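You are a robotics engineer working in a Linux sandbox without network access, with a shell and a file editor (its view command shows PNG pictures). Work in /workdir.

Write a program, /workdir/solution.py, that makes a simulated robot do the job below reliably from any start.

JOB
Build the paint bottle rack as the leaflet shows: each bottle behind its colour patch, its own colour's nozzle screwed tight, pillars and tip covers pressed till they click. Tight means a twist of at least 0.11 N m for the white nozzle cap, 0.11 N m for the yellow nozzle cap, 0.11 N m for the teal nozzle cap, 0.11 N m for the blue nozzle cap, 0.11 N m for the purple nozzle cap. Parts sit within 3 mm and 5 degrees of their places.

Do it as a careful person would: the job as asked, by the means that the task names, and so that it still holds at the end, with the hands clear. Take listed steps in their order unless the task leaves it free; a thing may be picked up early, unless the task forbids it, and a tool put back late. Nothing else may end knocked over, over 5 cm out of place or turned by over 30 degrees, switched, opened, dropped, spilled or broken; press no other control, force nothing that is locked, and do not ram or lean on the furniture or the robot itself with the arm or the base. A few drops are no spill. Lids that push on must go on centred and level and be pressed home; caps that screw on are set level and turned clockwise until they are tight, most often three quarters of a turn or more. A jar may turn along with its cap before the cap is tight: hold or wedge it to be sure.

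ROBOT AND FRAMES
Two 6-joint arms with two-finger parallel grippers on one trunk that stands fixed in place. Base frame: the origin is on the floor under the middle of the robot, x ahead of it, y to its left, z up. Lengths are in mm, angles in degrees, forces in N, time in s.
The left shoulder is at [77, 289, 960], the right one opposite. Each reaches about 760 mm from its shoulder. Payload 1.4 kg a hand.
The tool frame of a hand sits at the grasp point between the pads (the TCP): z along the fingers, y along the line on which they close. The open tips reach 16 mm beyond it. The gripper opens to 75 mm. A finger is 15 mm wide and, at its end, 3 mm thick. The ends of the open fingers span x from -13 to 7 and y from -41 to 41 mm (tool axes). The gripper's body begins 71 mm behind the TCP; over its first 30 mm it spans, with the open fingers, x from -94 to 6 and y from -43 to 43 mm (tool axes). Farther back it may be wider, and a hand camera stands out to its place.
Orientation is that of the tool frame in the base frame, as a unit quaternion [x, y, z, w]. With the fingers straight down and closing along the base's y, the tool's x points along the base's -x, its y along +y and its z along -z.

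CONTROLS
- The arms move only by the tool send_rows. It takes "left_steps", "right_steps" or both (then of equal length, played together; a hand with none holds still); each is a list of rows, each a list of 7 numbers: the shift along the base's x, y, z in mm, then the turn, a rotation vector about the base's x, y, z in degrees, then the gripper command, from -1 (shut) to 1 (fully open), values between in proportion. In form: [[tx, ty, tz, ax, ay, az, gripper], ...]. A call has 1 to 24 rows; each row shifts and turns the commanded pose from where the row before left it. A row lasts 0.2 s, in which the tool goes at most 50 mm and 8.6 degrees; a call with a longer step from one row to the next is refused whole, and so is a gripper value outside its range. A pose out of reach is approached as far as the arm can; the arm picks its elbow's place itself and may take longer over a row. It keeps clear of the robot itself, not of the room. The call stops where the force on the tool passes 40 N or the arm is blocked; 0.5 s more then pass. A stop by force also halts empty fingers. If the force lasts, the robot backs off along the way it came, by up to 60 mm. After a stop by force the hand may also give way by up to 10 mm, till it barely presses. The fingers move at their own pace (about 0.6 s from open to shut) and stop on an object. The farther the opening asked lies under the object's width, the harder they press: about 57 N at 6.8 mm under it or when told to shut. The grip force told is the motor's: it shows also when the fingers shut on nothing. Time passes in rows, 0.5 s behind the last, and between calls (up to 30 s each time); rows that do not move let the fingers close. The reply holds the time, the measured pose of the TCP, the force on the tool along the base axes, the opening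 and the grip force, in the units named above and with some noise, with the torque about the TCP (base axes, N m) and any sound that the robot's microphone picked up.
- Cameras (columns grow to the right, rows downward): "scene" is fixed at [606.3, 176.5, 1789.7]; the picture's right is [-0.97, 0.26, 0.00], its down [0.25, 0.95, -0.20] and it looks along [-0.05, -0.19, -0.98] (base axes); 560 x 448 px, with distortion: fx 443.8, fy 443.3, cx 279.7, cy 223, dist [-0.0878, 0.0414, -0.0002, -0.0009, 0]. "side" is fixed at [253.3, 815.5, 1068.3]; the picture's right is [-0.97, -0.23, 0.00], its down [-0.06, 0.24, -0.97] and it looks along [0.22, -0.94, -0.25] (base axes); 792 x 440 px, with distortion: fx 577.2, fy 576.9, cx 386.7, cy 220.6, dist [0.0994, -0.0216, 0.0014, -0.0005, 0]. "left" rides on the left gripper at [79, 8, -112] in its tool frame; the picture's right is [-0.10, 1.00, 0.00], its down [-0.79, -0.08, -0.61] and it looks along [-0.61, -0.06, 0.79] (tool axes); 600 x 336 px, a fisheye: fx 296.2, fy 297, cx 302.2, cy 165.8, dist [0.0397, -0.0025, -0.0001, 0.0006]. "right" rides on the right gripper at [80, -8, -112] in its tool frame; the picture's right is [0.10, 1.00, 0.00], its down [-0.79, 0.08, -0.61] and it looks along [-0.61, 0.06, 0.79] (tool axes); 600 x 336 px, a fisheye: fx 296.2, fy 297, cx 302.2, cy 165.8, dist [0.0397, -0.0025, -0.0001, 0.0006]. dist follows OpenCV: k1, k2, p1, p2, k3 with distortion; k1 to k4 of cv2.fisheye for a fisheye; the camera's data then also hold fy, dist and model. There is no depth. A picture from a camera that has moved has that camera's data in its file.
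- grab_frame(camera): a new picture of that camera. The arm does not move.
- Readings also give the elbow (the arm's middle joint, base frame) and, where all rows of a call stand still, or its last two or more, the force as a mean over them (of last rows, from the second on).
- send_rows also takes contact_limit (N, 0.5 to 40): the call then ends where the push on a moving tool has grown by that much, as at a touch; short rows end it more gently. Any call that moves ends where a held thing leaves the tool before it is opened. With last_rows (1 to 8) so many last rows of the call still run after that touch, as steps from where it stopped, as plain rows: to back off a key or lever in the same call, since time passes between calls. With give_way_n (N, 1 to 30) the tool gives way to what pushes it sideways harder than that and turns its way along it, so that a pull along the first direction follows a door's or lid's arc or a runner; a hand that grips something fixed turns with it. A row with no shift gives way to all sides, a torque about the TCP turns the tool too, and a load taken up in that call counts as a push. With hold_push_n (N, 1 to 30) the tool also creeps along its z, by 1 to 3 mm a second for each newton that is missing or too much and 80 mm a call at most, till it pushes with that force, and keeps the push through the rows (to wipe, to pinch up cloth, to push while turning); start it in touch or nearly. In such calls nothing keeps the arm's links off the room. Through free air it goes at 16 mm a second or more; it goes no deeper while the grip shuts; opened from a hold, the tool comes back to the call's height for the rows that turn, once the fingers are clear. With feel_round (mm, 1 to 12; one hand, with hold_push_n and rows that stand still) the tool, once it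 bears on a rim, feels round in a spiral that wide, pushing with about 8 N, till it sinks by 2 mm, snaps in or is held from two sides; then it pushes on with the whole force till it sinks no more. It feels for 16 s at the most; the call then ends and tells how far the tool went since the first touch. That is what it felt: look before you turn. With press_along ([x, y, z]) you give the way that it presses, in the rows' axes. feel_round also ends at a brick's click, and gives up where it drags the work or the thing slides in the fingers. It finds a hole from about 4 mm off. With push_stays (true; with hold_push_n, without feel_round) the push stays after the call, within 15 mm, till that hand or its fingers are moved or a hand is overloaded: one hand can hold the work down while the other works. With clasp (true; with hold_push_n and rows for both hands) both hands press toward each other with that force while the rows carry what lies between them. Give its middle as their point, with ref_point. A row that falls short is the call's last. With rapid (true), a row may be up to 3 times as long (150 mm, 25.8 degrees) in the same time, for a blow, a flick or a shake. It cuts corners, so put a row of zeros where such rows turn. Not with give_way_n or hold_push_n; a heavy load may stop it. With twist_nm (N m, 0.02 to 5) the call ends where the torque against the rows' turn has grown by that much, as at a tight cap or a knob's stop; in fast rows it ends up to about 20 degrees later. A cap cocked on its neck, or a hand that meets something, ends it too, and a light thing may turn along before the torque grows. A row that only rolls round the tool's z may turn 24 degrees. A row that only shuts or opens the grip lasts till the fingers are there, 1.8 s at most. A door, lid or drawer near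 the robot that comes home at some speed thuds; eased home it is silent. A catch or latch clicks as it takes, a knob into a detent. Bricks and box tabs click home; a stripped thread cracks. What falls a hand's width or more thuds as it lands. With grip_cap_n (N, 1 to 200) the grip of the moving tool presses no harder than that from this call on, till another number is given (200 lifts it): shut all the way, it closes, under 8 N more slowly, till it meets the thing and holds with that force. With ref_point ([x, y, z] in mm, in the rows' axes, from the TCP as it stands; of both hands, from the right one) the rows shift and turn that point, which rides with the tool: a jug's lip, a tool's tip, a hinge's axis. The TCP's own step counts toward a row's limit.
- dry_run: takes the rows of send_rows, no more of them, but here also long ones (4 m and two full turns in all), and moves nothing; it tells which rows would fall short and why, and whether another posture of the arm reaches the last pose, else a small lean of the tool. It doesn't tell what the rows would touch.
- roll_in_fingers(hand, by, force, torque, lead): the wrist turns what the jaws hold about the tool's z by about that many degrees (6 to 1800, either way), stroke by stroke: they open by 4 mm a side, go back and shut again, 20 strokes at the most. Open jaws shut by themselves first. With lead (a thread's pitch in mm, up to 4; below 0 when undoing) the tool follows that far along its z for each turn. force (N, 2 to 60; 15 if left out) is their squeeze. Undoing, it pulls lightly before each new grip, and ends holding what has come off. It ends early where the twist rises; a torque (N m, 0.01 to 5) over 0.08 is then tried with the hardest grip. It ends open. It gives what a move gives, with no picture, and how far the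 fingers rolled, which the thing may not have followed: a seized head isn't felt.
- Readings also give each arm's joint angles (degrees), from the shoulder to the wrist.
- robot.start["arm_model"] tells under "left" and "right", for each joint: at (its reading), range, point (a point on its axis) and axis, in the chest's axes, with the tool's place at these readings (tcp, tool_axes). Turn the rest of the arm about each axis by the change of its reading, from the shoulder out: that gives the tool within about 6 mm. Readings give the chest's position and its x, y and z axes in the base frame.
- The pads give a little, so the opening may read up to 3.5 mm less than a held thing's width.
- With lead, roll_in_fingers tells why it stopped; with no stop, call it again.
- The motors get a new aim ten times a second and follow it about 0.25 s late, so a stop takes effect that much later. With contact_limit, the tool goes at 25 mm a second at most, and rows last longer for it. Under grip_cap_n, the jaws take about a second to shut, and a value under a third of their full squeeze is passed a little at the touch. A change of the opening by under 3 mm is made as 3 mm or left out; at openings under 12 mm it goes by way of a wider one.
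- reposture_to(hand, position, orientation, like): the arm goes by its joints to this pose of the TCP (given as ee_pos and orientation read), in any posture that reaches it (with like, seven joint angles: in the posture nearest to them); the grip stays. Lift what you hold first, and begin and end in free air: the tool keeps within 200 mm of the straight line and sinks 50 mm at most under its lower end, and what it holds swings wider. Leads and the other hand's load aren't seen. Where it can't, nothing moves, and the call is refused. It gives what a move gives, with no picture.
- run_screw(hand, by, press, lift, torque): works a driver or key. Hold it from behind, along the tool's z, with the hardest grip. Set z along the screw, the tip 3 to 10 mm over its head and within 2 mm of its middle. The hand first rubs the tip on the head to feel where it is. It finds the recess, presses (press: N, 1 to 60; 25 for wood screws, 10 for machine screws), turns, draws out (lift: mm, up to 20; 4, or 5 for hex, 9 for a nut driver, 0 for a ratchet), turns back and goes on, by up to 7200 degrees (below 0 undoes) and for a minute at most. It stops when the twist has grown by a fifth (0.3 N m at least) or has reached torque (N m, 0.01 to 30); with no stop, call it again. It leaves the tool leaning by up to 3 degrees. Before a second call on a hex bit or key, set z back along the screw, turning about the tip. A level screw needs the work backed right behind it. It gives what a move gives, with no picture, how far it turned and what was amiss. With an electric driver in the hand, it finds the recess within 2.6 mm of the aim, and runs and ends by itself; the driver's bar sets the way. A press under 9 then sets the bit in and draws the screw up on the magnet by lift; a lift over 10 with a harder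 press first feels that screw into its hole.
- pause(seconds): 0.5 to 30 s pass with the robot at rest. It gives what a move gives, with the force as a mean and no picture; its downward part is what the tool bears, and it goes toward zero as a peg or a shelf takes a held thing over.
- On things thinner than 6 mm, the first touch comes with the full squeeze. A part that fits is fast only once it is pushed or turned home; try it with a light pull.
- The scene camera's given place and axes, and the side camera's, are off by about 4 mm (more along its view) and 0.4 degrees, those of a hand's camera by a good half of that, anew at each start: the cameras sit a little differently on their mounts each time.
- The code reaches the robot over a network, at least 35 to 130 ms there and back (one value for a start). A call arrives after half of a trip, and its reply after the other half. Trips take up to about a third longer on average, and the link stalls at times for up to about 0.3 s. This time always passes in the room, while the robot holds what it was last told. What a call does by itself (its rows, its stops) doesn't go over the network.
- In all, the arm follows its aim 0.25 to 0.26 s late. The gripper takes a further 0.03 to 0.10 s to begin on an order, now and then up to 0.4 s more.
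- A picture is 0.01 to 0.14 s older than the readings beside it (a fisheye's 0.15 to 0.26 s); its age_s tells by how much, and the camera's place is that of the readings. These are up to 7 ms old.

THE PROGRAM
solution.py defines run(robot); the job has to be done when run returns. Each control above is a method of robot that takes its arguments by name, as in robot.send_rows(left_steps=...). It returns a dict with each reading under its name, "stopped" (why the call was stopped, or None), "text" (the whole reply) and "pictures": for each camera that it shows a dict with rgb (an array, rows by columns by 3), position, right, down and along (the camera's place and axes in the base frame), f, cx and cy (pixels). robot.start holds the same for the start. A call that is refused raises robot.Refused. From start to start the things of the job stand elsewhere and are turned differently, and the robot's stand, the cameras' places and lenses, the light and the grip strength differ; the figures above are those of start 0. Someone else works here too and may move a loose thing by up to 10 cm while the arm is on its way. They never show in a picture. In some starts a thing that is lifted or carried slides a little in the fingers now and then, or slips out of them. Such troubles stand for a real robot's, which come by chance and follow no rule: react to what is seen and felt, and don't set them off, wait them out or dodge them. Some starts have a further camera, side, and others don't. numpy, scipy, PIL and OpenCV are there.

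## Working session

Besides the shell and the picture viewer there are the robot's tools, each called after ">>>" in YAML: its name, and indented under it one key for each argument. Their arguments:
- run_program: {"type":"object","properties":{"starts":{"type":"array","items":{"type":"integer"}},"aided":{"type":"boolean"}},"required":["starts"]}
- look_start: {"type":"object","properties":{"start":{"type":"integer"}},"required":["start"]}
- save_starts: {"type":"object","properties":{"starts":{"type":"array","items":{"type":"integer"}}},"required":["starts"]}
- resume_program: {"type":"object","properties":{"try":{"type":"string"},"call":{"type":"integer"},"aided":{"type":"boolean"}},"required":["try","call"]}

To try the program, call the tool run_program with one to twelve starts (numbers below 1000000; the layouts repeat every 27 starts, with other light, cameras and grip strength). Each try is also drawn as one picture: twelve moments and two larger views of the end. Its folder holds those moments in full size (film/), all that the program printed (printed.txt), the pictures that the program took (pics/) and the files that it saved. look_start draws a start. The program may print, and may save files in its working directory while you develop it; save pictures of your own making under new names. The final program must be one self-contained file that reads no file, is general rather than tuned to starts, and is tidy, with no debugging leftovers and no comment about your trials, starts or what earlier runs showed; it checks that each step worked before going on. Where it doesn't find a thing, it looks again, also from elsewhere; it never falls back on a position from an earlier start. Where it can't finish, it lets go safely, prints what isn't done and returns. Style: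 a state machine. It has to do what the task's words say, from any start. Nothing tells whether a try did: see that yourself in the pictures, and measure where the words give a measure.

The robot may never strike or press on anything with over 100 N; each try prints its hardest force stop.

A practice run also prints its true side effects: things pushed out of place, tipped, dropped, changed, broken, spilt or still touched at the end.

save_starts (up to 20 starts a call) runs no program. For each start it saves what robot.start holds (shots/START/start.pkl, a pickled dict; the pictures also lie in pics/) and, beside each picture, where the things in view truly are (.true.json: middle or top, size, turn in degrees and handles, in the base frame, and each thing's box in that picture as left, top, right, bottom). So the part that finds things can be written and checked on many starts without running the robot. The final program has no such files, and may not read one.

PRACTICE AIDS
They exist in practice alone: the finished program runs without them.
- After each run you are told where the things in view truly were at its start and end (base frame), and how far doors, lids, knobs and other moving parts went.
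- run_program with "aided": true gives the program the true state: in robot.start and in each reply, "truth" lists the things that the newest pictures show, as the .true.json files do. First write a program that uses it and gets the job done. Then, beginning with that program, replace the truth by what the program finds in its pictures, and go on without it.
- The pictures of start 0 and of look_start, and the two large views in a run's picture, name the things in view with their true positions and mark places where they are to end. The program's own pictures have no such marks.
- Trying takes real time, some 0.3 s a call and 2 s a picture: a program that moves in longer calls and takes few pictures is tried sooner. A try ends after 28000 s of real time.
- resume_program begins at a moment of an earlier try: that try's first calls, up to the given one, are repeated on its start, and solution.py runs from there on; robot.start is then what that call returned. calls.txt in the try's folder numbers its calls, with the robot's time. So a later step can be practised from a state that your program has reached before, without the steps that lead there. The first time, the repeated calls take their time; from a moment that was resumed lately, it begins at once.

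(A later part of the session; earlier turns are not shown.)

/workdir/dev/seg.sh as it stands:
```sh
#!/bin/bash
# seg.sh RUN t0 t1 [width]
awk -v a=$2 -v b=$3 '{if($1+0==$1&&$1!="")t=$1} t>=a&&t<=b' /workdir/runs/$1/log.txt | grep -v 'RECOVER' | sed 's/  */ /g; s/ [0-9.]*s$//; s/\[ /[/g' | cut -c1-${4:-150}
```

```bash
cd /workdir && dev/seg.sh 037_start140 630 720 200 | head -60; echo ------; grep -n "slipped\|do not get\|did not close" runs/037_start143/log.txt | cut -c1-150
```

```text
 631 press 3 [-2.1 2.3 36.1] F[-0.5 -0.8 0.9]
 631 #79 seen 13 bas:32/32 [0.6 0.3 0.2] bbot:L33/48 tbot:L74/98 [-0.3 0.9 -2.1] ybot:L83/119 wbot:L82/99 ycap:L72/101
 631 see_load off [-2.2 2.5 35.8]
 635 press 2 [-2.4 1.3 2.1] F[1.3 0.2 1.4]
 636 press 4 [-2.6 1.2 1. ] F[-5.1 4. 4. ]
 638 set_opening 48 -> 48.5 0.1N
 643 CHECK teal bottle cpu 72 
 643 #80 seen 13 bas:19/19 [0.6 -0.1 0.1] tbot:67/91 [-1.6 0.7 0.6] ybot:L81/109 ycap:L91/124
 643 sits True [-1.3 0.6 0.4] tilt 1.6
 643 CHOOSE teal bottle cpu 72 ck466
 643 #81 seen 15 bas:51/53 [0. 0. -0.] pbot:L104/154 bbot:L84/119 [-0.1 0.3 -0. ]
 643 plan_leg blue bottle left -1/30 0/29 hold88 last=True cost 9 to [485. -40. 743.]
 643 TAKE blue bottle cpu 73 
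 650 #82 seen 7 bas:77/77 [0.1 -0.2 0.2] bbot:74/99 [-1.5 0.4 0.1] wbot:L89/119
 653 line_up [-4.2 1.4 -14.1 0.1 1.3 -0.2]
 656 lower [1.9 0.5 1. -0.2 -0.8 -0.1]
 657 set_opening 0 -> 38.4 26.2N
 662 #83 seen 9 bas:100/100 [-0.4 -0.2 -0.1] pbot:L43/68 bbot:77/109 [1.1 -0.5 -0.9] wbot:L97/118
 662 FIT blue bottle cpu 74 
 662 TROUBLE at route:1549 < travel:1786 < offer:2050 < enter:2070 < fit:2113 < fit:2307
fit: no free way
 666 PUT_BACK blue bottle cpu 75 
 672 #84 seen 16 bas:145/146 [-0.3 -0.5 -0.2] bbot:74/109 [0.1 -0. -0.2]
 676 line_up [-2.3 2.3 -9.1 0.5 0.2 0. ]
 681 lower [0.5 -1. -1.1 -0.4 -0.7 0. ]
 683 set_opening 48 -> 48.5 0.0N
 685 #85 seen 17 bas:119/122 [0.1 -0.3 0.1] dec:L57/110 bbot:L77/100 [-3.8 0.6 0.1]
 685 CHOOSE blue bottle cpu 76 ck499
 685 #86 seen 16 bas:96/96 [-0. 0.1 -0. ] wbot:L76/116
 685 plan_leg blue bottle right 88/29 0/29 hold88 last=True cost 9 to [485. -40. 743.]
 685 TAKE blue bottle cpu 76 
 701 #87 seen 7 bas:41/41 [0.8 -1.1 -0.1] bbot:78/100 [1.2 -1.6 -0.1] tbot:L85/110 ybot:L99/117
 708 line_up [-1.8 -1.6 -9.4 -0.2 0.5 -0.1]
 712 lower [-0. 1.2 -0.3 0.6 -0.3 -0. ]
 714 set_opening 0 -> 38.4 25.8N
 718 #88 seen 6 bas:34/35 [-0.1 0.1 -0. ] bbot:79/109 [0.4 1.8 -0.5]
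 718 FIT blue bottle cpu 77 
------
207:take: the deck has slipped from the fingers
240:take: the fingers do not get to the deck
252:take: the fingers did not close on the deck
264:take: the fingers do not get to the deck
276:take: the fingers did not close on the deck
364:take: the teal bottle has slipped from the fingers
468:take: the purple bottle has slipped from the fingers
```

```bash
cd /workdir && cat dev/src/h_plans.py
```

```text
PITCH_STEP = 7.5
HOVER = 45.0
LEG_COST = 7.0
STROKE_OPENING = 42.0


ASKEW = {  # skews against the part's axis, height on it, way by which the fingers stay short of that, width between them, cost
    PILLAR: [((20, 35, 145, 160), 21, 1.5, 22, 8)],
    CAP: [((0, 15, 165, 180), 8.5, 0, 34, 5), ((0, 15, 165, 180), 8.5, 5, 34, 7), ((30, 45, 60, 120, 135, 150), 8.5, 0, 37, 8),
          ((75, 90), 9, 12.5, 20, 8), ((75, 90), 9, 15, 20, 12), ((150, 165, 180), 33, 2, 10, 7)],
    COVER: [((15, 165), 10, 3.5, 16, 6), ((30, 45, 135, 150), 10, 3.5, 18, 8), ((60, 120), 9.6, 3.5, 23, 8), ((75, 90, 105), 9.6, 3.5, 23, 6)]}


class Holds:
    """The ways to hold a kind of part, as poses of the tool in the part's frame.

    A way has a pitch (the hand's lean when the part stands), the height of the fingertips on the part, and
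    the depth by which they reach past its axis. Fitting asks for a pitch in a certain range. A lying part
    that is hard to reach can also be taken askew, but only to be laid down elsewhere.
    """

    def __init__(self, kind, pitches, heights, depths, fitting, slack, rise, squeeze, weight, sides=(0,)):
        self.kind, self.slack, self.rise, self.squeeze, self.weight = kind, slack, rise, squeeze, weight
        self.spins = np.arange(0, 360, kind.period or 15)
        pitch, height, depth, side = lattice(np.arange(pitches[0], pitches[1] + 1, PITCH_STEP), heights, depths, sides)
        self.pitches, self.per_pitch, self.straight = pitch, len(heights) * len(depths) * len(sides), len(pitch)
        R = hand_rotation(0, pitch)
        points = np.stack([depth * np.sign(pitch + 0.1), side, height], -1)
        self.cost = 0.1 * abs(height - heights[0]) + 0.3 * abs(depth - depths[0]) + (side / 40) ** 2
        low, best, high = fitting
        self.fitting_cost = np.where((low <= pitch) & (pitch <= high), ((pitch - best) / 12) ** 2, np.inf)
        self.openings = np.full(len(pitch), 2 * kind.radius + slack)
        for skews, height, short, width, cost in ASKEW.get(kind, []):
            skew, lean = lattice(np.unique(wrap(np.outer(skews, [1, -1]))), (10, 30, 45, 51, 54, 56, 58))
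            askew, each = about(0, skew) @ hand_rotation(0, 90 + lean), np.ones(len(skew))
            R, points = np.vstack([R, askew]), np.vstack([points, height * UP - short * askew[..., 2]])
            self.cost, self.fitting_cost = np.r_[self.cost, cost * each], np.r_[self.fitting_cost, np.inf * each]
            self.openings = np.r_[self.openings, (width + slack) * each]
        self.tools = Pose(points - R @ TIP, R)


HOLDS = {holds.kind: holds for holds in (
    Holds(PILLAR, (-135, 142), (23, 29), (3.5, 0), (22, 42, 60), 18, 30, 200, 0.1),
    Holds(DECK, (0, 60), (9.5,), (0, 9), (0, 35, 60), 20, 35, 200, 0.5, (-90, -30, 30, 90)),
    Holds(BOTTLE, (-135, 142), (68, 73), (0, -6), (15, 32, 70), 14, 68, 30, 1.0),
    Holds(CAP, (-135, 142), (8.5,), (3.5, 0), (37, 55, 75), 16, 30, 200, 0.05),
    Holds(COVER, (-135, 142), (10,), (1.5, -0.5, -2), (30, 48, 75), 18, 30, 200, 0.0))}


def clearance(hand, q, tools, opening, solids, load=None, finger_worth=3):
    """Room round the hand, its load and the forearm for an array of tool poses.

    Close to a part that has just been seen, the room round the fingers counts several times over.
    """
    solids = [s for s in solids if s.distance(tools.p).min() < 330]
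    fingers, body = finger_points(opening), body_balls(hand)
    if load is not None:
        fingers = np.vstack([fingers, load])
    groups = [(*link_balls(hand, q), 0, 1), (tools(body[:, :3]), body[:, 3], 4, 1), (tools(fingers), np.zeros(len(fingers)), 0, finger_worth)]
    room = np.min([worth * ((points[..., 2] - radii).min(-1) - TABLE) for points, radii, _, worth in groups] + [trunk_gap(hand, q)], 0)
    for points, radii, margin, worth in groups:
        free = room > 0
        room[free] = np.minimum(room[free], worth * gaps(points[free], solids, 30.0 / worth, radii + margin))
    return room


def paced(hand, a, b):
    """Joint readings from a to b, one to a row, with a gentle start and end."""
    tools = forward(hand, np.linspace(a, b, 6))
    shifts, turns = np.diff(tools.p, axis=0), turn_of(tools.R[1:] @ tools.inv().R[:-1])
    count = int(max(np.linalg.norm(shifts, axis=1).max() / 8.4, np.linalg.norm(turns, axis=1).max() / 1.56, abs(b - a).max() / 8) + 2)
    speeds = np.minimum(np.minimum(np.arange(count) + 1, count - np.arange(count)) * 0.45, 1)
    return a + np.outer(speeds.cumsum() / speeds.sum(), b - a)


def route(arm, goal, opening, solids, load=None):
    """Joint readings along a short and free way to a pose of the tool."""
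    def stations(pose):
        inward = unit((shoulder(arm.hand) - pose.p) * [1, 1, 0])
        shifts = [up * UP + back * inward for up, back in ((40, 0), (80, 10), (130, 40), (180, 100), (20, 70), (90, 110))]
        return [[]] + [[q] for q in (arm.model.joints(pose.shifted(shift)) for shift in shifts) if freedom(q) > 3]

    def slack(path):
        path = np.vstack([arm.q, path])
        path = np.vstack([np.linspace(a, b, 3)[:2] for a, b in zip(path, path[1:])] + [path[-1]])
        tools = arm.model.tools(path)
        room = clearance(arm.hand, path, tools, opening, solids, load, 1)
        ends = [0.7 * room[i] - 1 + 0.2 * np.linalg.norm(tools.p - tools.p[i], axis=1) for i in (0, -1)]
        return (room - np.minimum(24, np.minimum(*ends))).min()

    end = arm.model.joints(goal)
    if joint_margin(end) < 1:
        raise Trouble("out of reach")
    high = arm.model.joints(Pose(shoulder(arm.hand) + [300, -60 * SIDE[arm.hand], 40], hand_rotation(0, 30)))
    ways = [[arm.q] + a + via + b + [end] for a, via, b in itertools.product(stations(arm.pose), ([], [high]), stations(goal))]
    paths = sorted((np.vstack([paced(arm.hand, a, b) for a, b in zip(way, way[1:])]) for way in ways), key=len)
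    best, best_slack = None, -8.0
    for path in paths:
        found = slack(path)
        if found > best_slack:
            best, best_slack = path, found
        if found >= 0:
            break
    if best is None:
        raise Trouble("no free way")
    return best


def viewpoint(arm, target, azimuth, lean, distance, solids):
    """A free pose of the tool, as near to the one asked as can be, from which the camera sees the target beside the fingers."""
    changes = np.array(lattice((0, -12, 12, -24, 24), (0, -8, 8, 16, 24, 36), (0, -35, 35, 70, 120)), float).T
    azimuth, lean, distance = ([azimuth, lean, distance] + changes).T
    R = hand_rotation(azimuth, lean)
    tools = Pose(target - hand_rotation(azimuth, lean + 24)[..., 2] * distance[:, None] - R @ arm.model.mount.p, R)
    q = arm.model.joints(tools)
    free = (freedom(q) > 9) & (clearance(arm.hand, q, tools, 75, solids, None, 1) >= 25)
    if not free.any():
        raise Trouble("no place to look from")
    return tools[np.where(free, ((changes / [12, 8, 35]) ** 2).sum(1), np.inf).argmin()]


def pose_costs(arm, tools, opening, solids, rise, least_freedom=1.2, least_room=4.0):
    """Cost of each of an array of tool poses that are reached from above; infinite where one is not possible.

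    A nearly straight arm may start to swing, so it costs extra.
    """
    q, above = arm.model.joints(tools), arm.model.joints(tools.shifted(rise * UP))
    free, stretch = np.minimum(freedom(q), freedom(above)), np.maximum(38 - np.minimum(q, above)[:, 2], 0)
    costs, room = np.full(len(q), np.inf), np.full(len(q), 30.0)
    usable = (free > least_freedom) & (tools(np.array([[86, 0, -121], [-83, 0, -97]]))[..., 2].min(1) > TABLE + 13 + least_room)
    for height in (0, rise / 2, rise):
        if usable.any():
            found = clearance(arm.hand, q[usable], tools[usable].shifted(height * UP), opening, solids)
            room[usable] = np.minimum(room[usable], found)
            usable &= room > least_room
    costs[usable] = (12 / room[usable]) ** 2 + 10 / free[usable] + ((q[usable, 4] - 90) / 45) ** 2 + (q[usable, 5] / 120) ** 2
    return costs + (stretch / 3) ** 2


def fitting_costs(arm, holds, tools, solids, least_freedom=7.0, least_room=4.0):
    """Fitting wants spare reach, and a wrist that is not bent sideways much."""
    costs = pose_costs(arm, tools, 2 * holds.kind.radius + holds.slack / 2, solids, holds.rise, least_freedom, least_room)
    return costs + ((arm.model.joints(tools)[:, 4] - 90) / 25) ** 2


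class Options:
    """For each way to hold a part that rests in a pose: the best pose of one arm's tool, and its cost."""

    def __init__(self, arm, holds, pose, solids, fitting):
        is_lying = abs(pose.R[2, 2]) < 0.7
        spins = np.degrees(np.arctan2(pose.R[2, 1], pose.R[2, 0])) + np.array([0.0, 180.0]) if is_lying else holds.spins
        tools = (pose @ spin(spins))[:, None] @ holds.tools
        extra = holds.fitting_cost if fitting else holds.cost
        wanted = np.isfinite(extra) & (is_lying | (np.arange(len(extra)) < holds.straight)) & (tools.R[..., 2, 2] < -0.2)
        costs = np.full(wanted.shape, np.inf)
        if fitting:
            costs[wanted] = fitting_costs(arm, holds, tools[wanted], solids)
        else:
            for opening in np.unique(holds.openings[wanted.any(0)]):
                chosen = wanted & (holds.openings == opening)
                costs[chosen] = pose_costs(arm, tools[chosen], opening, solids, HOVER)
        self.costs = costs.min(0) + extra
        self.tools = tools[costs.argmin(0), np.arange(len(extra))]

    def allow_tipping(self, holds):
        """Let the part be set down one step of pitch off level, from where it tips into place."""
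        tipping = copy.deepcopy(self)
        for shift in (-holds.per_pitch, holds.per_pitch):
            own = np.arange(holds.straight)
            other = np.clip(own + shift, 0, holds.straight - 1)
            better = self.costs[other] + 2.5 < tipping.costs[own]
            own, other = own[better], other[better]
            tipping.costs[own], tipping.tools.p[own], tipping.tools.R[own] = self.costs[other] + 2.5, self.tools.p[other], self.tools.R[other]
        return tipping


class Leg:
    """One carry of a part: the arm, its hold, its tool's poses where it takes and lets go, and the stop that it leads to."""

    def __init__(self, thing, arm, hold, take, give=None, stop=None, cost=0.0):
        self.thing, self.arm, self.hold, self.take, self.give, self.stop, self.cost = thing, arm, hold, take, give, stop, cost


class Stop:
    """A pose in which a part rests on its way, with each arm's options there and the best leg onward."""

    def __init__(self, arms, thing, pose, solids, is_seat=False):
        self.thing, self.pose, self.is_seat = thing, pose, is_seat
        holds = HOLDS[thing.kind]
        self.take = {arm: Options(arm, holds, pose, solids, is_seat) for arm in arms}
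        tips = not holds.kind.period and not is_seat
        self.give = {arm: options.allow_tipping(holds) if tips else options for arm, options in self.take.items()}
        self.leg, self.cost = None, 0.0 if is_seat else np.inf

    @property
    def is_in_reach(self):
        return any(np.isfinite(options.costs).any() for options in self.take.values())

    def consider(self, other):
        for arm, options in self.take.items():
            costs = options.costs + other.give[arm].costs + other.cost + LEG_COST
            hold = costs.argmin()
            if costs[hold] < self.cost:
                self.cost = costs[hold]
                self.leg = Leg(self.thing, arm, hold, options.tools[hold], other.give[arm].tools[hold], other, self.cost)


def stops_at(arms, thing, spot, solids):
    """The stops on one spot of the table, with room for a part that lands a little aside."""
    kind, roomy = thing.kind, [Solid(solid.pose, solid.half + 5, solid.is_round) for solid in solids]
    poses = [kind.resting(*spot, yaw, 0) for yaw in range(0, max(kind.period, 1), 15)]
    if thing.pose.R[2, 2] < 0.7:
        poses += [kind.resting(*spot, yaw, 90) for yaw in range(0, 360, 30)]
    return [Stop(arms, thing, pose, roomy) for pose in poses]


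def plan_leg(arms, thing, seat, solids, spots, shunned):
    """The next leg of the cheapest way from where a part rests to its seat, by up to two stops on the table.

    Grasps like the shunned ones, which have failed, cost more.
    """
    start = Stop(arms, thing, thing.pose, solids)
    if not start.is_in_reach:
        return None
    for options, failed in itertools.product(start.take.values(), shunned):
        options.costs += 6 * (np.degrees(Rotation.from_matrix(options.tools.R @ failed.R.T).magnitude()) < 12)
    end, stops = Stop(arms, thing, seat, solids, True), []
    start.consider(end)
    for count, spot in enumerate(itertools.islice(spots, 8)):
        if start.cost < 2 * LEG_COST + 5 + 5 * count:
            break
        new = stops_at(arms, thing, spot, solids)
        stops += new
        for stop, other in itertools.chain(zip(new, itertools.repeat(end)), itertools.product(stops, stops), itertools.product([start], stops)):
            stop.consider(other)
    return start.leg


def plan_move(arms, thing, solids, spots):
    """A leg that brings a part to one of the spots, to stay there."""
    start = Stop(arms, thing, thing.pose, solids)
    for count, spot in enumerate(itertools.islice(spots, 4 * start.is_in_reach)):
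        for stop in stops_at(arms, thing, spot, solids):
            stop.cost = count
            start.consider(stop)
    return start.leg


def plan_press(arms, thing, solids):
    """The steepest good hold on a part that stands in its place, for pressing it down hard."""
    holds, legs = HOLDS[thing.kind], []
    for arm in arms:
        options = Options(arm, holds, thing.pose, solids, False)
        costs = options.costs[:holds.straight] + ((holds.pitches - 10) / 9) ** 2
        costs += ((arm.model.joints(options.tools[:holds.straight])[:, 4] - 90) / 15) ** 2
        legs.append(Leg(thing, arm, costs.argmin(), options.tools[costs.argmin()], cost=costs.min()))
    leg = min(legs, key=lambda leg: leg.cost)
    if leg.cost == np.inf:
        raise Trouble(f"no room to press the {thing}")
    return leg


def resting_place(arm, thing, spots, wish, solids):
    """The pose of the tool, most like the one wished, in which a held part comes to rest on one of the spots."""
    kind = thing.kind
    azimuth, lean = lattice(heading(wish.R[:, 1]) - 90 + np.arange(-90, 91, 10), np.arange(-60, 76, 1.5))
    R = hand_rotation(azimuth, lean)
    parts = Pose(np.zeros((len(R), 3)), R) @ thing.local
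    tilt = np.degrees(np.arccos(np.clip(parts.R[:, 2, 2], -1, 1)))
    off_level = abs(tilt[:, None] - list(kind.rests)).min(1)
    level = off_level < (4 if kind.period else max(11, off_level.min() + 3))
    R, parts, off_level = R[level], parts[level], off_level[level]
    lowest = parts(thing.corners())[..., 2].min(1)
    for spare, spot in itertools.product((0, 4, 8), itertools.islice(spots, 8 * level.any())):
        tools = Pose(np.c_[spot - parts(kind.middle[None])[:, 0, :2], kind.level + spare - lowest], R)
        costs = pose_costs(arm, tools, arm.opening + HOLDS[kind].slack / 2, solids, 30)
        costs += (off_level / 5) ** 2 + (np.degrees(Rotation.from_matrix(R @ wish.R.T).magnitude()) / 6) ** 1.5
        if np.isfinite(costs).any():
            return tools[costs.argmin()]
    raise Trouble(f"no place to set the {thing} down")


def stroke_plan(arms, cap, solids):
    """The arm, the lean and the azimuths of the longest free clockwise stroke round a cap."""
    best, azimuths = (0, None, None, None), np.arange(110.0, -111, -5)
    for arm, lean in itertools.product(arms, (52, 45, 58, 38, 65)):
        tools = stroke_tools(cap, azimuths, lean)
        q = arm.model.joints(tools)
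        free = (freedom(q) > 5) & (abs(q[:, 4] - 90) < 60) & (clearance(arm.hand, q, tools, STROKE_OPENING, solids) > 12)
        runs = np.split(azimuths, np.nonzero(~free)[0])
        longest = max([runs[0]] + [run[1:] for run in runs[1:]], key=len)
        spare = max(len(longest) - 21, 0)
        longest = longest[spare // 2:][:21]
        worth = len(longest) + 0.1 * spare - 0.15 * abs(lean - 52)
        if worth > best[0]:
            best = worth, arm, lean, longest
    if best[0] < 4:
        raise Trouble(f"no room to turn the {cap}")
    return best[1:]


def stroke_tools(cap, azimuths, lean):
    R = hand_rotation(azimuths, lean)
    return Pose(cap.pose(9 * UP) + 5.5 * about(2, azimuths)[..., 0] - R @ TIP, R)
```

```bash
cd /workdir && sed -n 186,300p runs/037_start143/log.txt | grep -v RECOVER | sed 's/  */ /g; s/ [0-9.]*s$//; s/\[ /[/g' | cut -c1-170
```

```text
 502 press 7.0 [0.8 0.7 0.9] F[0.6 1.4 6.6]
 504 press 10.0 [-0. 0.7 -0.4] F[0.1 0.2 9.3]
 505 press 13.0 [-0.2 0.7 -0.7] F[4.3 1.1 10.5]
 507 press 16.0 [-1.7 0.9 -2.9] F[0.8 2. 15.2]
 509 read ['heard: snap']
 509 press 19.0 [-1.3 1.1 -3.6] F[2.4 1.2 16.6]
 511 set_opening 27 -> 26.6 0.1N
 515 CHECK pillar cpu 108 
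 515 #58 seen 10 bas:190/191 [-0.2 0.6 -0.2] pil:51/71 [0.2 0.5 -0.1]
 515 sits True [0.1 0.4 -0.1] tilt 0.1
 515 CHOOSE pillar cpu 108 ck340
 515 #59 seen 19 bas:85/85 [-0.2 -0. -0. ] dec:? L0/19 bbot:L106/154 bcov:L37/56 ycov:L47/57
 515 plan_leg deck right -5/29 0/29 hold33 last=True cost 11 to [589. -81. 785.]
 515 TAKE deck cpu 109 
 522 #60 seen 16 bas:126/129 [0.6 0.5 1.2] dec:195/226 [-0.2 0. -0.1] ycov:L18/26
 525 line_up [-5.1 -3.6 -10.3 -1. 1.1 0. ]
 527 lower [-0.5 -0.4 -0.1 -0.1 -0.2 -0. ]
 528 set_opening 0 -> 16.6 53.8N
 530 read ['stopped in row 6 (right hand): the held thing left the tool; the commanded pose is now the measured one']
 532 resync right
 533 TROUBLE at see_load:1937 < lift:1931 < take:2287
take: the deck has slipped from the fingers
 535 set_opening 10 -> 10.1 0.1N
 537 CHOOSE deck cpu 109 ck358
 537 #61 seen 20 bas:291/291 [-0.1 -0. 0. ] bbot:L109/154 bcov:L36/57
 537 FIND deck cpu 110 
 537 search deck False
 543 #62 seen 15 bas:77/82 [-0.9 -0.2 -1.1] wbot:L83/138 bcap:L16/27
 547 #63 seen 6 bas:119/122 [0.2 -0.1 0.3]
 547 search deck False
 552 #64 seen 3 bas:147/149 [0.2 -0.1 0.3]
 552 search deck False
 560 #65 seen 17 bas:174/174 [-0.1 0.7 -0.1] bcap:L17/26
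 560 search deck False
 574 #66 seen 6 pbot:L113/154 wbot:L76/111
 574 search deck False
 581 #67 seen 15 bas:121/127 [0. 0.1 -0.1] pbot:L97/154 ybot:L92/140 tcap:L63/86 wcap:L48/74
 581 search deck False
 595 #68 seen 9 bas:104/110 [-0. 0.5 0.3] wcap:L45/65
 595 search deck False
 603 #69 seen 15 bas:184/185 [-0.3 -1. -0.3] tcap:L69/88
 603 search deck False
 616 #70 seen 9 bas:173/176 [-0.9 0.1 -1. ] tbot:L83/119 wbot:L77/126
 616 search deck True (array([389., -34., 738.]), np.float64(1.0))
 616 CHOOSE deck cpu 121 ck414
 616 #71 seen 20 bas:291/291 [-0. -0. 0.] dec:? L106/225 bbot:L104/154 bcov:L37/57
 616 plan_leg deck right -4/44 0/44 hold49 last=True cost 14 to [589. -81. 785.]
 616 TAKE deck cpu 121 
 631 #72 seen 18 bas:173/182 [-0. 0.9 0.3] dec:L118/204 [-0. -0.3 0. ] bcov:L33/41
 634 line_up [-6. -6.3 -15. -1.6 1.4 -0.1]
 641 lower [-12.2 -3.2 -5.9 -0.9 3.5 1.2]
 651 line_up [-6.7 -4.1 -5.7 -0.1 1.1 0.4]
 651 TROUBLE at grasp:1917 < take:2286
take: the fingers do not get to the deck
 655 CHOOSE deck cpu 122 ck444
 655 #73 seen 21 bas:291/291 [-0. -0. 0.] dec:L48/92 [-1.3 0.1 0. ] pbot:L113/154 bbot:L108/154 bcov:L35/56
 655 plan_leg deck right -4/29 0/29 hold33 last=True cost 18 to [589. -81. 785.]
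 655 TAKE deck cpu 123 
 660 #74 seen 18 bas:131/134 [0.6 -0.3 0.9] dec:L119/225 [-0.2 -0.2 -0. ] ycov:L18/25
 663 line_up [-5.1 -4.5 -13.6 -0.7 1.3 0.1]
 670 lower [-2.2 -2.2 -4.7 0.1 0.4 0.1]
 680 line_up [-2.9 -1.7 -4.7 0.4 0.4 0.2]
 682 set_opening 0 -> 0.0 41.5N
 682 TROUBLE at grasp:1923 < take:2286
take: the fingers did not close on the deck
 683 set_opening 10 -> 10.1 0.0N
 687 CHOOSE deck cpu 123 ck473
 687 #75 seen 20 bas:291/291 [-0. -0. 0.] dec:? L53/99 bbot:L110/154 wbot:L16/23 bcov:L36/57
 687 plan_leg deck right -4/44 0/44 hold49 last=True cost 20 to [589. -81. 785.]
 687 TAKE deck cpu 124 
 692 #76 seen 18 bas:180/187 [-0.1 0.4 0.1] dec:L124/200 [3.2 -2.6 -0. ] bbot:L41/46
 696 line_up [-4. -3.8 -9. -0.5 1.1 0.2]
 703 lower [-13.2 -1.8 -5.5 -0.1 4. 1.8]
 713 line_up [-5.7 -3.9 -5.7 0.3 1.1 0.5]
 713 TROUBLE at grasp:1917 < take:2286
take: the fingers do not get to the deck
 717 CHOOSE deck cpu 124 ck499
 717 #77 seen 20 bas:291/291 [-0. -0. 0.] dec:? L36/92 bbot:L100/154 wbot:L55/78 bcov:L36/57
 717 plan_leg deck right -4/29 0/29 hold33 last=True cost 24 to [589. -81. 785.]
 717 TAKE deck cpu 125 
 721 #78 seen 19 bas:126/130 [0.2 -0.3 0.3] dec:L121/208 [-0.3 -0.4 -0.1] pil:L45/68 pcap:L39/57 bcap:L28/42 bcov:L37/41 ycov:L18/26
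 725 line_up [-3.9 -3.5 -10. -0.5 0.9 -0. ]
 732 lower [-2.1 -2.5 -4.9 -0. 0.3 -0. ]
 742 line_up [-2.6 -2.2 -4.7 0.5 0.2 -0. ]
 743 set_opening 0 -> 0.0 41.6N
 743 TROUBLE at grasp:1923 < take:2286
take: the fingers did not close on the deck
 745 set_opening 10 -> 10.1 0.1N
 749 CHOOSE deck cpu 125 ck528
 749 #79 seen 20 bas:291/291 [-0. -0. 0.] dec:94/105 [0.2 -7.2 -0. ] bbot:L108/154 bcov:L35/56
 749 plan_leg deck right -4/44 0/44 hold49 last=True cost 26 to [589. -81. 785.]
 749 TAKE deck cpu 126 
 752 #80 seen 17 bas:177/182 [-0.1 0.2 0.1] dec:197/208 [1.4 -0.6 0.1] pcap:L60/72 bcov:L34/41
 755 line_up [-2.4 -3.4 -8.8 -0.9 0.5 -0.1]
 757 lower [0.3 -0.5 -0.5 -0.1 -0.3 -0.1]
 758 set_opening 0 -> 16.6 54.1N
 762 #81 seen 13 dec:159/218 [0.1 -0.3 -0.2]
 762 FIT deck cpu 126 
 770 #82 seen 10 bas:94/94 [-0.1 -0.6 -0.3] dec:165/218 [0.1 -0.1 0.1] pcap:L18/29
 770 see_load off [-4.5 -2.4 27.5]
 775 line_up [-2.4 -1.2 -8. -0.4 0.2 -0. ]
 775 #83 seen 7 bas:93/93 [0. -0.2 0.1] dec:164/217 [0. -0. 0.]
 775 see_load off [2.2 1.4 19.8]
 779 press 3 [-0.3 -0.4 6. ] F[1.9 1.5 3.7]
 779 #84 seen 8 bas:140/140 [-0.1 0.7 -0.2] dec:161/218 [0. -0. 0.]
 779 see_load off [-0.4 -1. 6.3]
 781 press 2 [-0.7 -0.8 4.2] F[-1.7 -0.5 1.2]
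 782 press 4 [-0.2 -0.6 0.2] F[-1.8 -1.5 3.4]
 784 set_opening 27 -> 26.3 0.1N
 788 CHECK deck cpu 128 
```

```bash
cd /workdir && cat dev/vm.py; cat dev/src/gg_table.py
```

```text
# montage of logged views: vm.py run out cols scale n1 n2 ... (optional crop=x0,y0,x1,y1 in doubled pixels)
import sys,glob,cv2,numpy as np
a=sys.argv[1:];crop=[x for x in a if x.startswith('crop=')];a=[x for x in a if not x.startswith('crop=')]
d=glob.glob('/workdir/runs/%s*'%a[0])[0];cols=int(a[1]);sc=float(a[2]);ims=[]
for n in a[3:]:
    im=cv2.imread('%s/v%03d.jpg'%(d,int(n)))
    if crop: x0,y0,x1,y1=map(int,crop[0][5:].split(','));im=im[y0:y1,x0:x1]
    elif ims or im.shape[1]!=1200: im=cv2.resize(im,(1200,672))
    im=cv2.resize(im,None,fx=sc,fy=sc,interpolation=cv2.INTER_AREA if sc<1 else cv2.INTER_CUBIC);cv2.putText(im,n,(4,16),0,.55,(0,255,255),2);ims.append(im)
while len(ims)%cols: ims.append(0*ims[0])
cv2.imwrite('/workdir/dev/v/m.png',np.vstack([np.hstack(ims[i:i+cols]) for i in range(0,len(ims),cols)]))
DECK_REST = [box(-25, 25, -170, 170, -14, 0)] + [box(-42, 42, y - 12, y + 12, -14, 0) for y in (-93, 93)]
SEARCH_AREA = np.mgrid[200:860:4, -500:500:4].astype(float)


def best_views(views, point):
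    """Up to six of the pictures that show a place from near by."""
    def worth(view):
        at = view.project(point + 12 * NOISE[:20, :3] * [1, 1, 0.3])
        return view.sample(view.open, at[None]).mean() * view.focal[0] / np.linalg.norm(view.pose.p - point)

    return sorted(views, key=worth)[-6:]


class Table:
    """Everything known about the things on the table, and the recent pictures of them."""

    def __init__(self, belief):
        self.belief = belief
        self.base, self.leaflet, self.deck = (Thing(belief, kind) for kind in (BASE, LEAFLET, DECK))
        self.things = [self.base, self.leaflet, self.deck]
        for kind, colours in ((BOTTLE, COLOURS[::-1]), (PILLAR, [None] * 4), (CAP, COLOURS[::-1]), (COVER, COLOURS[::-1])):
            self.things += [Thing(belief, kind, colour) for colour in colours]
        self.deck_rest, self.ground = [], []
        self.views, self.view_count = [], 0
        self.viewpoints = [Frame(belief, Pose()) for _ in range(18)]

    def of(self, kind, colour=None):
        return [thing for thing in self.things if thing.kind is kind and colour in (None, thing.colour)]

    @property
    def lacks_bottle(self):
        return not all(bottle.known for bottle in self.of(BOTTLE))

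    def solids(self, *without):
        return self.deck_rest + [solid for thing in self.things if thing.known and thing not in without for solid in thing.solids()]

    def obstacles(self, *without):
        """What an arm has to keep clear of, with room for the tall things that have not been found yet."""
        solids = self.solids(*without) + [TRUNK]
        if self.lacks_bottle:
            solids.append(box(140, 900, -600, 600, 0, TABLE + 112))
        if self.base.known and not self.leaflet.known:
            solids.append(box(0, 25, -320, 320, 0, 275).at(self.base.pose @ Pose([62, 0, TABLE - BASE_TOP], about(1, 33))))
        return solids

    def free_spots(self, thing):
        """Clear places on the table among those where parts have stood, the roomiest first."""
        hull = cv2.convexHull(np.float32(self.ground))
        grid = np.mgrid[200:700:15, -420:420:15].reshape(2, -1).T.astype(float)
        grid = grid[[cv2.pointPolygonTest(hull, tuple(point), True) > 20 for point in grid]]
        points = np.c_[grid, np.full(len(grid), TABLE + 10)]
        room = gaps(points[:, None], self.solids(thing), 60.0)
        distance = np.min([np.linalg.norm(grid - shoulder(hand)[:2], axis=1) for hand in SIDE], 0)
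        score = np.where(room > 28 + thing.kind.radius / 2, room - 0.1 * abs(distance - 400) - 0.04 * abs(grid[:, 1]), -np.inf)
        while score.max() > -np.inf:
            spot = grid[score.argmax()]
            score[np.linalg.norm(grid - spot, axis=1) < 70] = -np.inf
            yield spot

    def add_view(self, picture, camera, arms, hulls=()):
        frame = self.viewpoints[self.view_count % len(self.viewpoints)]
        frame.take_after(camera)
        self.view_count += 1
        self.views = [view for view in self.views if view.frame is not frame] + [View(picture, self.view_count, frame, arms, hulls)]
        return self.views[-1]

    def lose(self, thing):
        """Forget where a part is; only the latest picture and later ones count in the search for it."""
        thing.take_after(thing)
        thing.known, thing.missed_since = False, thing.missed_since or self.view_count

    def measure(self, thing, view, solids):
        """Take in what a picture shows of a known part; tells whether it is there, or None if the picture cannot tell."""
        def match_with(leeway):
            covariance = self.belief.between(thing, view.frame) + leeway ** 2 * thing.leeway()
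            return Match([view], thing.shape, thing.pose, covariance, solids)

        match, leeway = match_with(0), 0
        if match.expected < 12:
            return None
        doubtful, least, lead, more = (0.7, 0.55, 0.08, -np.inf) if thing.parent is None else (0.55, 0.62, 0.18, 6)
        for wider in (3, 8) if thing.is_held else (3,):
            other = match_with(wider) if match.merit < doubtful else match
            if other.merit > max(least, match.merit + lead) and other.count >= match.count + more:
                match, leeway = other, wider
        for attempt in range(3):
            if match.merit < 0.5:
                break
            thing.loosen(leeway * (attempt == 0))
            settled = match.blur < 6 or attempt == 2 or np.linalg.norm(match.step[3:]) < 0.7
            self.belief.update(thing, view.frame, match.information, match.pull, settled)
            if settled:
                return True
            match = match_with(0)
        view.mask_out(solids)
        agreeing, shown = view.agreement(thing.shape.spots, thing.pose[None])
        return False if match.support < 0.5 and agreeing[0] < 0.3 * (shown[0] - 8) else None

    def observe(self, view):
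        """Measure all known parts in a picture, the large ones first; tells which are there and which are clearly not."""
        solids = {thing: thing.solids() for thing in self.things if thing.known}
        verdicts = {True: [], False: [], None: []}
        for thing in solids:
            if thing is not self.leaflet:
                thing.loosen(0.15 if thing.parent is None else 0.05)
                others = [solid for other in solids if other is not thing for solid in solids[other]]
                verdicts[self.measure(thing, view, self.deck_rest + others)].append(thing)
        for thing in verdicts[True]:
            thing.missed_since, thing.seen_in = None, view.number
        return verdicts[True], verdicts[False]

    def find_base(self, view):
        """Find the base with an arm whose errors are not known yet."""
        base = self.base
        poses, = next(self.guesses(base, [view]))
        pose = poses[likeness([view], base.shape.spots, poses, 8).argmax()]
        match = Match([view], base.shape, pose, scatter(pose, [6, 6, 20, 3, 3, 2], pose), [])
        if match.support > 0.6 and match.count > 60:
            base.put(pose, 25)
            self.belief.update(base, view.frame, match.information, match.pull, False)

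    def peaks(self, thing, views):
        """Places on the table over which the pictures show a part's colour, as a blob of its size."""
        kind, score = thing.kind, -1.0
        tint = TINTS.index("pale" if kind is BOTTLE and thing.colour == "white" else thing.colour or "dark")
        for height in {min(kind.radius, kind.length / 2), kind.length / 2}:
            points = np.stack([*SEARCH_AREA, np.full(SEARCH_AREA[0].shape, TABLE + height)], -1)
            tinted, shown = 0.0, 0.6
            for view in views:
                at = view.project(points)
                tinted, shown = tinted + view.sample(view.tints[tint] * view.open, at) / 255, shown + view.sample(view.open, at)
            size = 0.2 * kind.radius + 0.4
            (xx, xy), (_, yy) = map(np.gradient, np.gradient(cv2.GaussianBlur(tinted / shown, (0, 0), size)))
            score = np.maximum(score, size ** 2 * (-xx - yy - 0.8 * np.hypot(xx - yy, 2 * xy)))
        for _ in range(8):
            spot = SEARCH_AREA.reshape(2, -1)[:, score.argmax()]
            if score.max() < 0.02:
                break
            score[np.hypot(*(SEARCH_AREA - spot[:, None, None])) < 8 + kind.radius] = 0
            yield spot

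    def guesses(self, thing, views):
        """For each likely place of a part, some arrays of poses in which it may rest there."""
        kind = thing.kind
        if kind is LEAFLET:
            behind = kind.resting(*lattice(range(55, 115, 5), range(-140, 141, 4), range(-6, 7, 2)), 0)
            yield [self.base.pose.shifted(-BASE_TOP * UP) @ behind]
        elif kind in (BASE, DECK):
            yield [kind.resting(*lattice(range(200, 760, 6), range(-220, 221, 12), range(-10, 11, 5)), 0)]
        else:
            offsets = np.linspace(-1, 1, 13) * min(18, 4 + kind.length / 4)
            for x, y in self.peaks(thing, views):
                yield [kind.resting(*lattice(x + offsets, y + offsets), yaw, tilt)
                       for tilt in kind.rests for yaw in range(0, 360 if tilt % 180 else max(kind.period, 1), 15)]

    def rate(self, thing, pose, spread, views, solids):
        """Match a part closely near a resting pose; tells how well it fits, and where. The pictures may disagree a little."""
        kind, shape = thing.kind, thing.shape
        match = Match(views, shape, pose, scatter(pose, spread * kind.sliding, Pose(pose(kind.middle))), solids)
        pose, count, expected = match.pose, match.count, match.expected
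        if thing is not self.deck and gaps(pose(shape.solids[0].pose.p)[None, None], solids)[0] < 0.7 * min(kind.radius, 8):
            return 0.0, pose
        if kind.period and match.support > 0.3:
            singles = [Match([view], shape, pose, np.diag([2, 2, 2, 0.1, 0.1, 0.1]), solids) for view in views]
            count, expected = np.sum([(single.count, single.expected) for single in singles], 0)
        return count / (expected + 12) + 0.3 * (likeness(views, shape.spots, pose[None])[0] - 0.65) - 0.08 * (pose.R[2, 2] < -0.3), pose

    def likelier_way(self, thing, pose, views, solids):
        """A round part's pose as it is or turned end for end, whichever explains more edges."""
        def worth(way):
            match = Match(views, thing.shape, way, scatter(way, 1.5 * thing.kind.sliding, Pose(way(thing.kind.middle))), solids)
            return match.count - 0.5 * (match.expected - match.count) + 15 * len(views) * likeness(views, thing.shape.spots, match.pose[None])[0]

        other = pose.turned(turn(180 * pose.R[:, 1]), pose(thing.shape.solids[0].pose.p))
        may_rest = round(angle_between(other.R[:, 2], UP) / 90) * 90 in thing.kind.rests
        return other if may_rest and worth(other) > worth(pose) + 2 + 4 * len(views) * (other.R[2, 2] < -0.5) else pose

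    def check_way(self, thing):
        """Turn a loose part end for end if the pictures since it came to rest say so."""
        solids = self.solids(thing)
        views = best_views(self.views_since(thing.rests_since, solids), thing.centre)[-4:]
        way = self.likelier_way(thing, thing.pose, views, solids)
        if way is not thing.pose:
            thing.put(way, 1)

    def views_since(self, number, solids):
        recent = [view for view in self.views if view.number >= number]
        for view in recent:
            view.mask_out(solids)
        return recent

    def candidates(self, thing, arrays, recent, solids):
        """The likeliest poses at one place: how well each fits, the pose, and the pictures used."""
        shape, is_large = thing.shape, len(arrays) == 1
        views = recent if is_large else best_views(recent, arrays[0].p.mean(0))[-4:]
        likeliest = []
        for poses in arrays:
            score = likeness(views, shape.spots, poses, 3.0 * len(views)) + (0 if is_large else 1.5 * crispness(views, shape, poses))
            likeliest.append((score.max(), poses[score.argmax()]))
        likeliest.sort(key=lambda entry: -entry[0])
        found = []
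        for score, pose in likeliest[:10]:
            if score < 0.85 * likeliest[0][0] or len(found) >= 3 and not 0.25 < max(entry[0] for entry in found) < 0.68:
                break
            views = best_views(recent, pose.p)
            found.append((*self.rate(thing, pose, 5 if is_large else 2.5, views, solids), views))
        return found

    def search(self, thing, least=0.5):
        """Look for a part in the pictures taken since it was missed; tells whether it was found."""
        solids = self.solids(thing)
        recent, found = self.views_since(thing.missed_since, solids), [(0.0, None, [])]
        for arrays in self.guesses(thing, recent):
            for score, pose, views in self.candidates(thing, arrays, recent, solids):
                is_far = thing.seen_in and np.linalg.norm((pose.p - thing.pose.p)[:2]) > 150
                found.append((score - 0.1 * is_far, pose, views))
            found.sort(key=lambda entry: -entry[0])
            if found[0][0] > 0.78:
                break
        score, pose, views = found[0]
        if views and thing.kind in (PILLAR, COVER):
            pose = self.likelier_way(thing, pose, views, solids)
        if score > least:
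            thing.rests_since, thing.seen_in = thing.missed_since, self.view_count
            thing.put(pose, 2 / np.sqrt(len(views)))
            for view in views:
                self.measure(thing, view, solids)
            if thing is self.deck and not self.deck_rest:
                self.deck_rest = [solid.at(thing.pose) for solid in DECK_REST]
        return score > least

    def search_all(self):
        """Look for all parts that are not known, taking the clearest finds first."""
        for _, group in itertools.groupby(self.things, lambda thing: thing.kind):
            group = list(group)
            for least in (0.68, 0.55) if len(group) > 1 else (0.55,):
                for thing in group:
                    if not thing.known:
                        self.search(thing, least)
```

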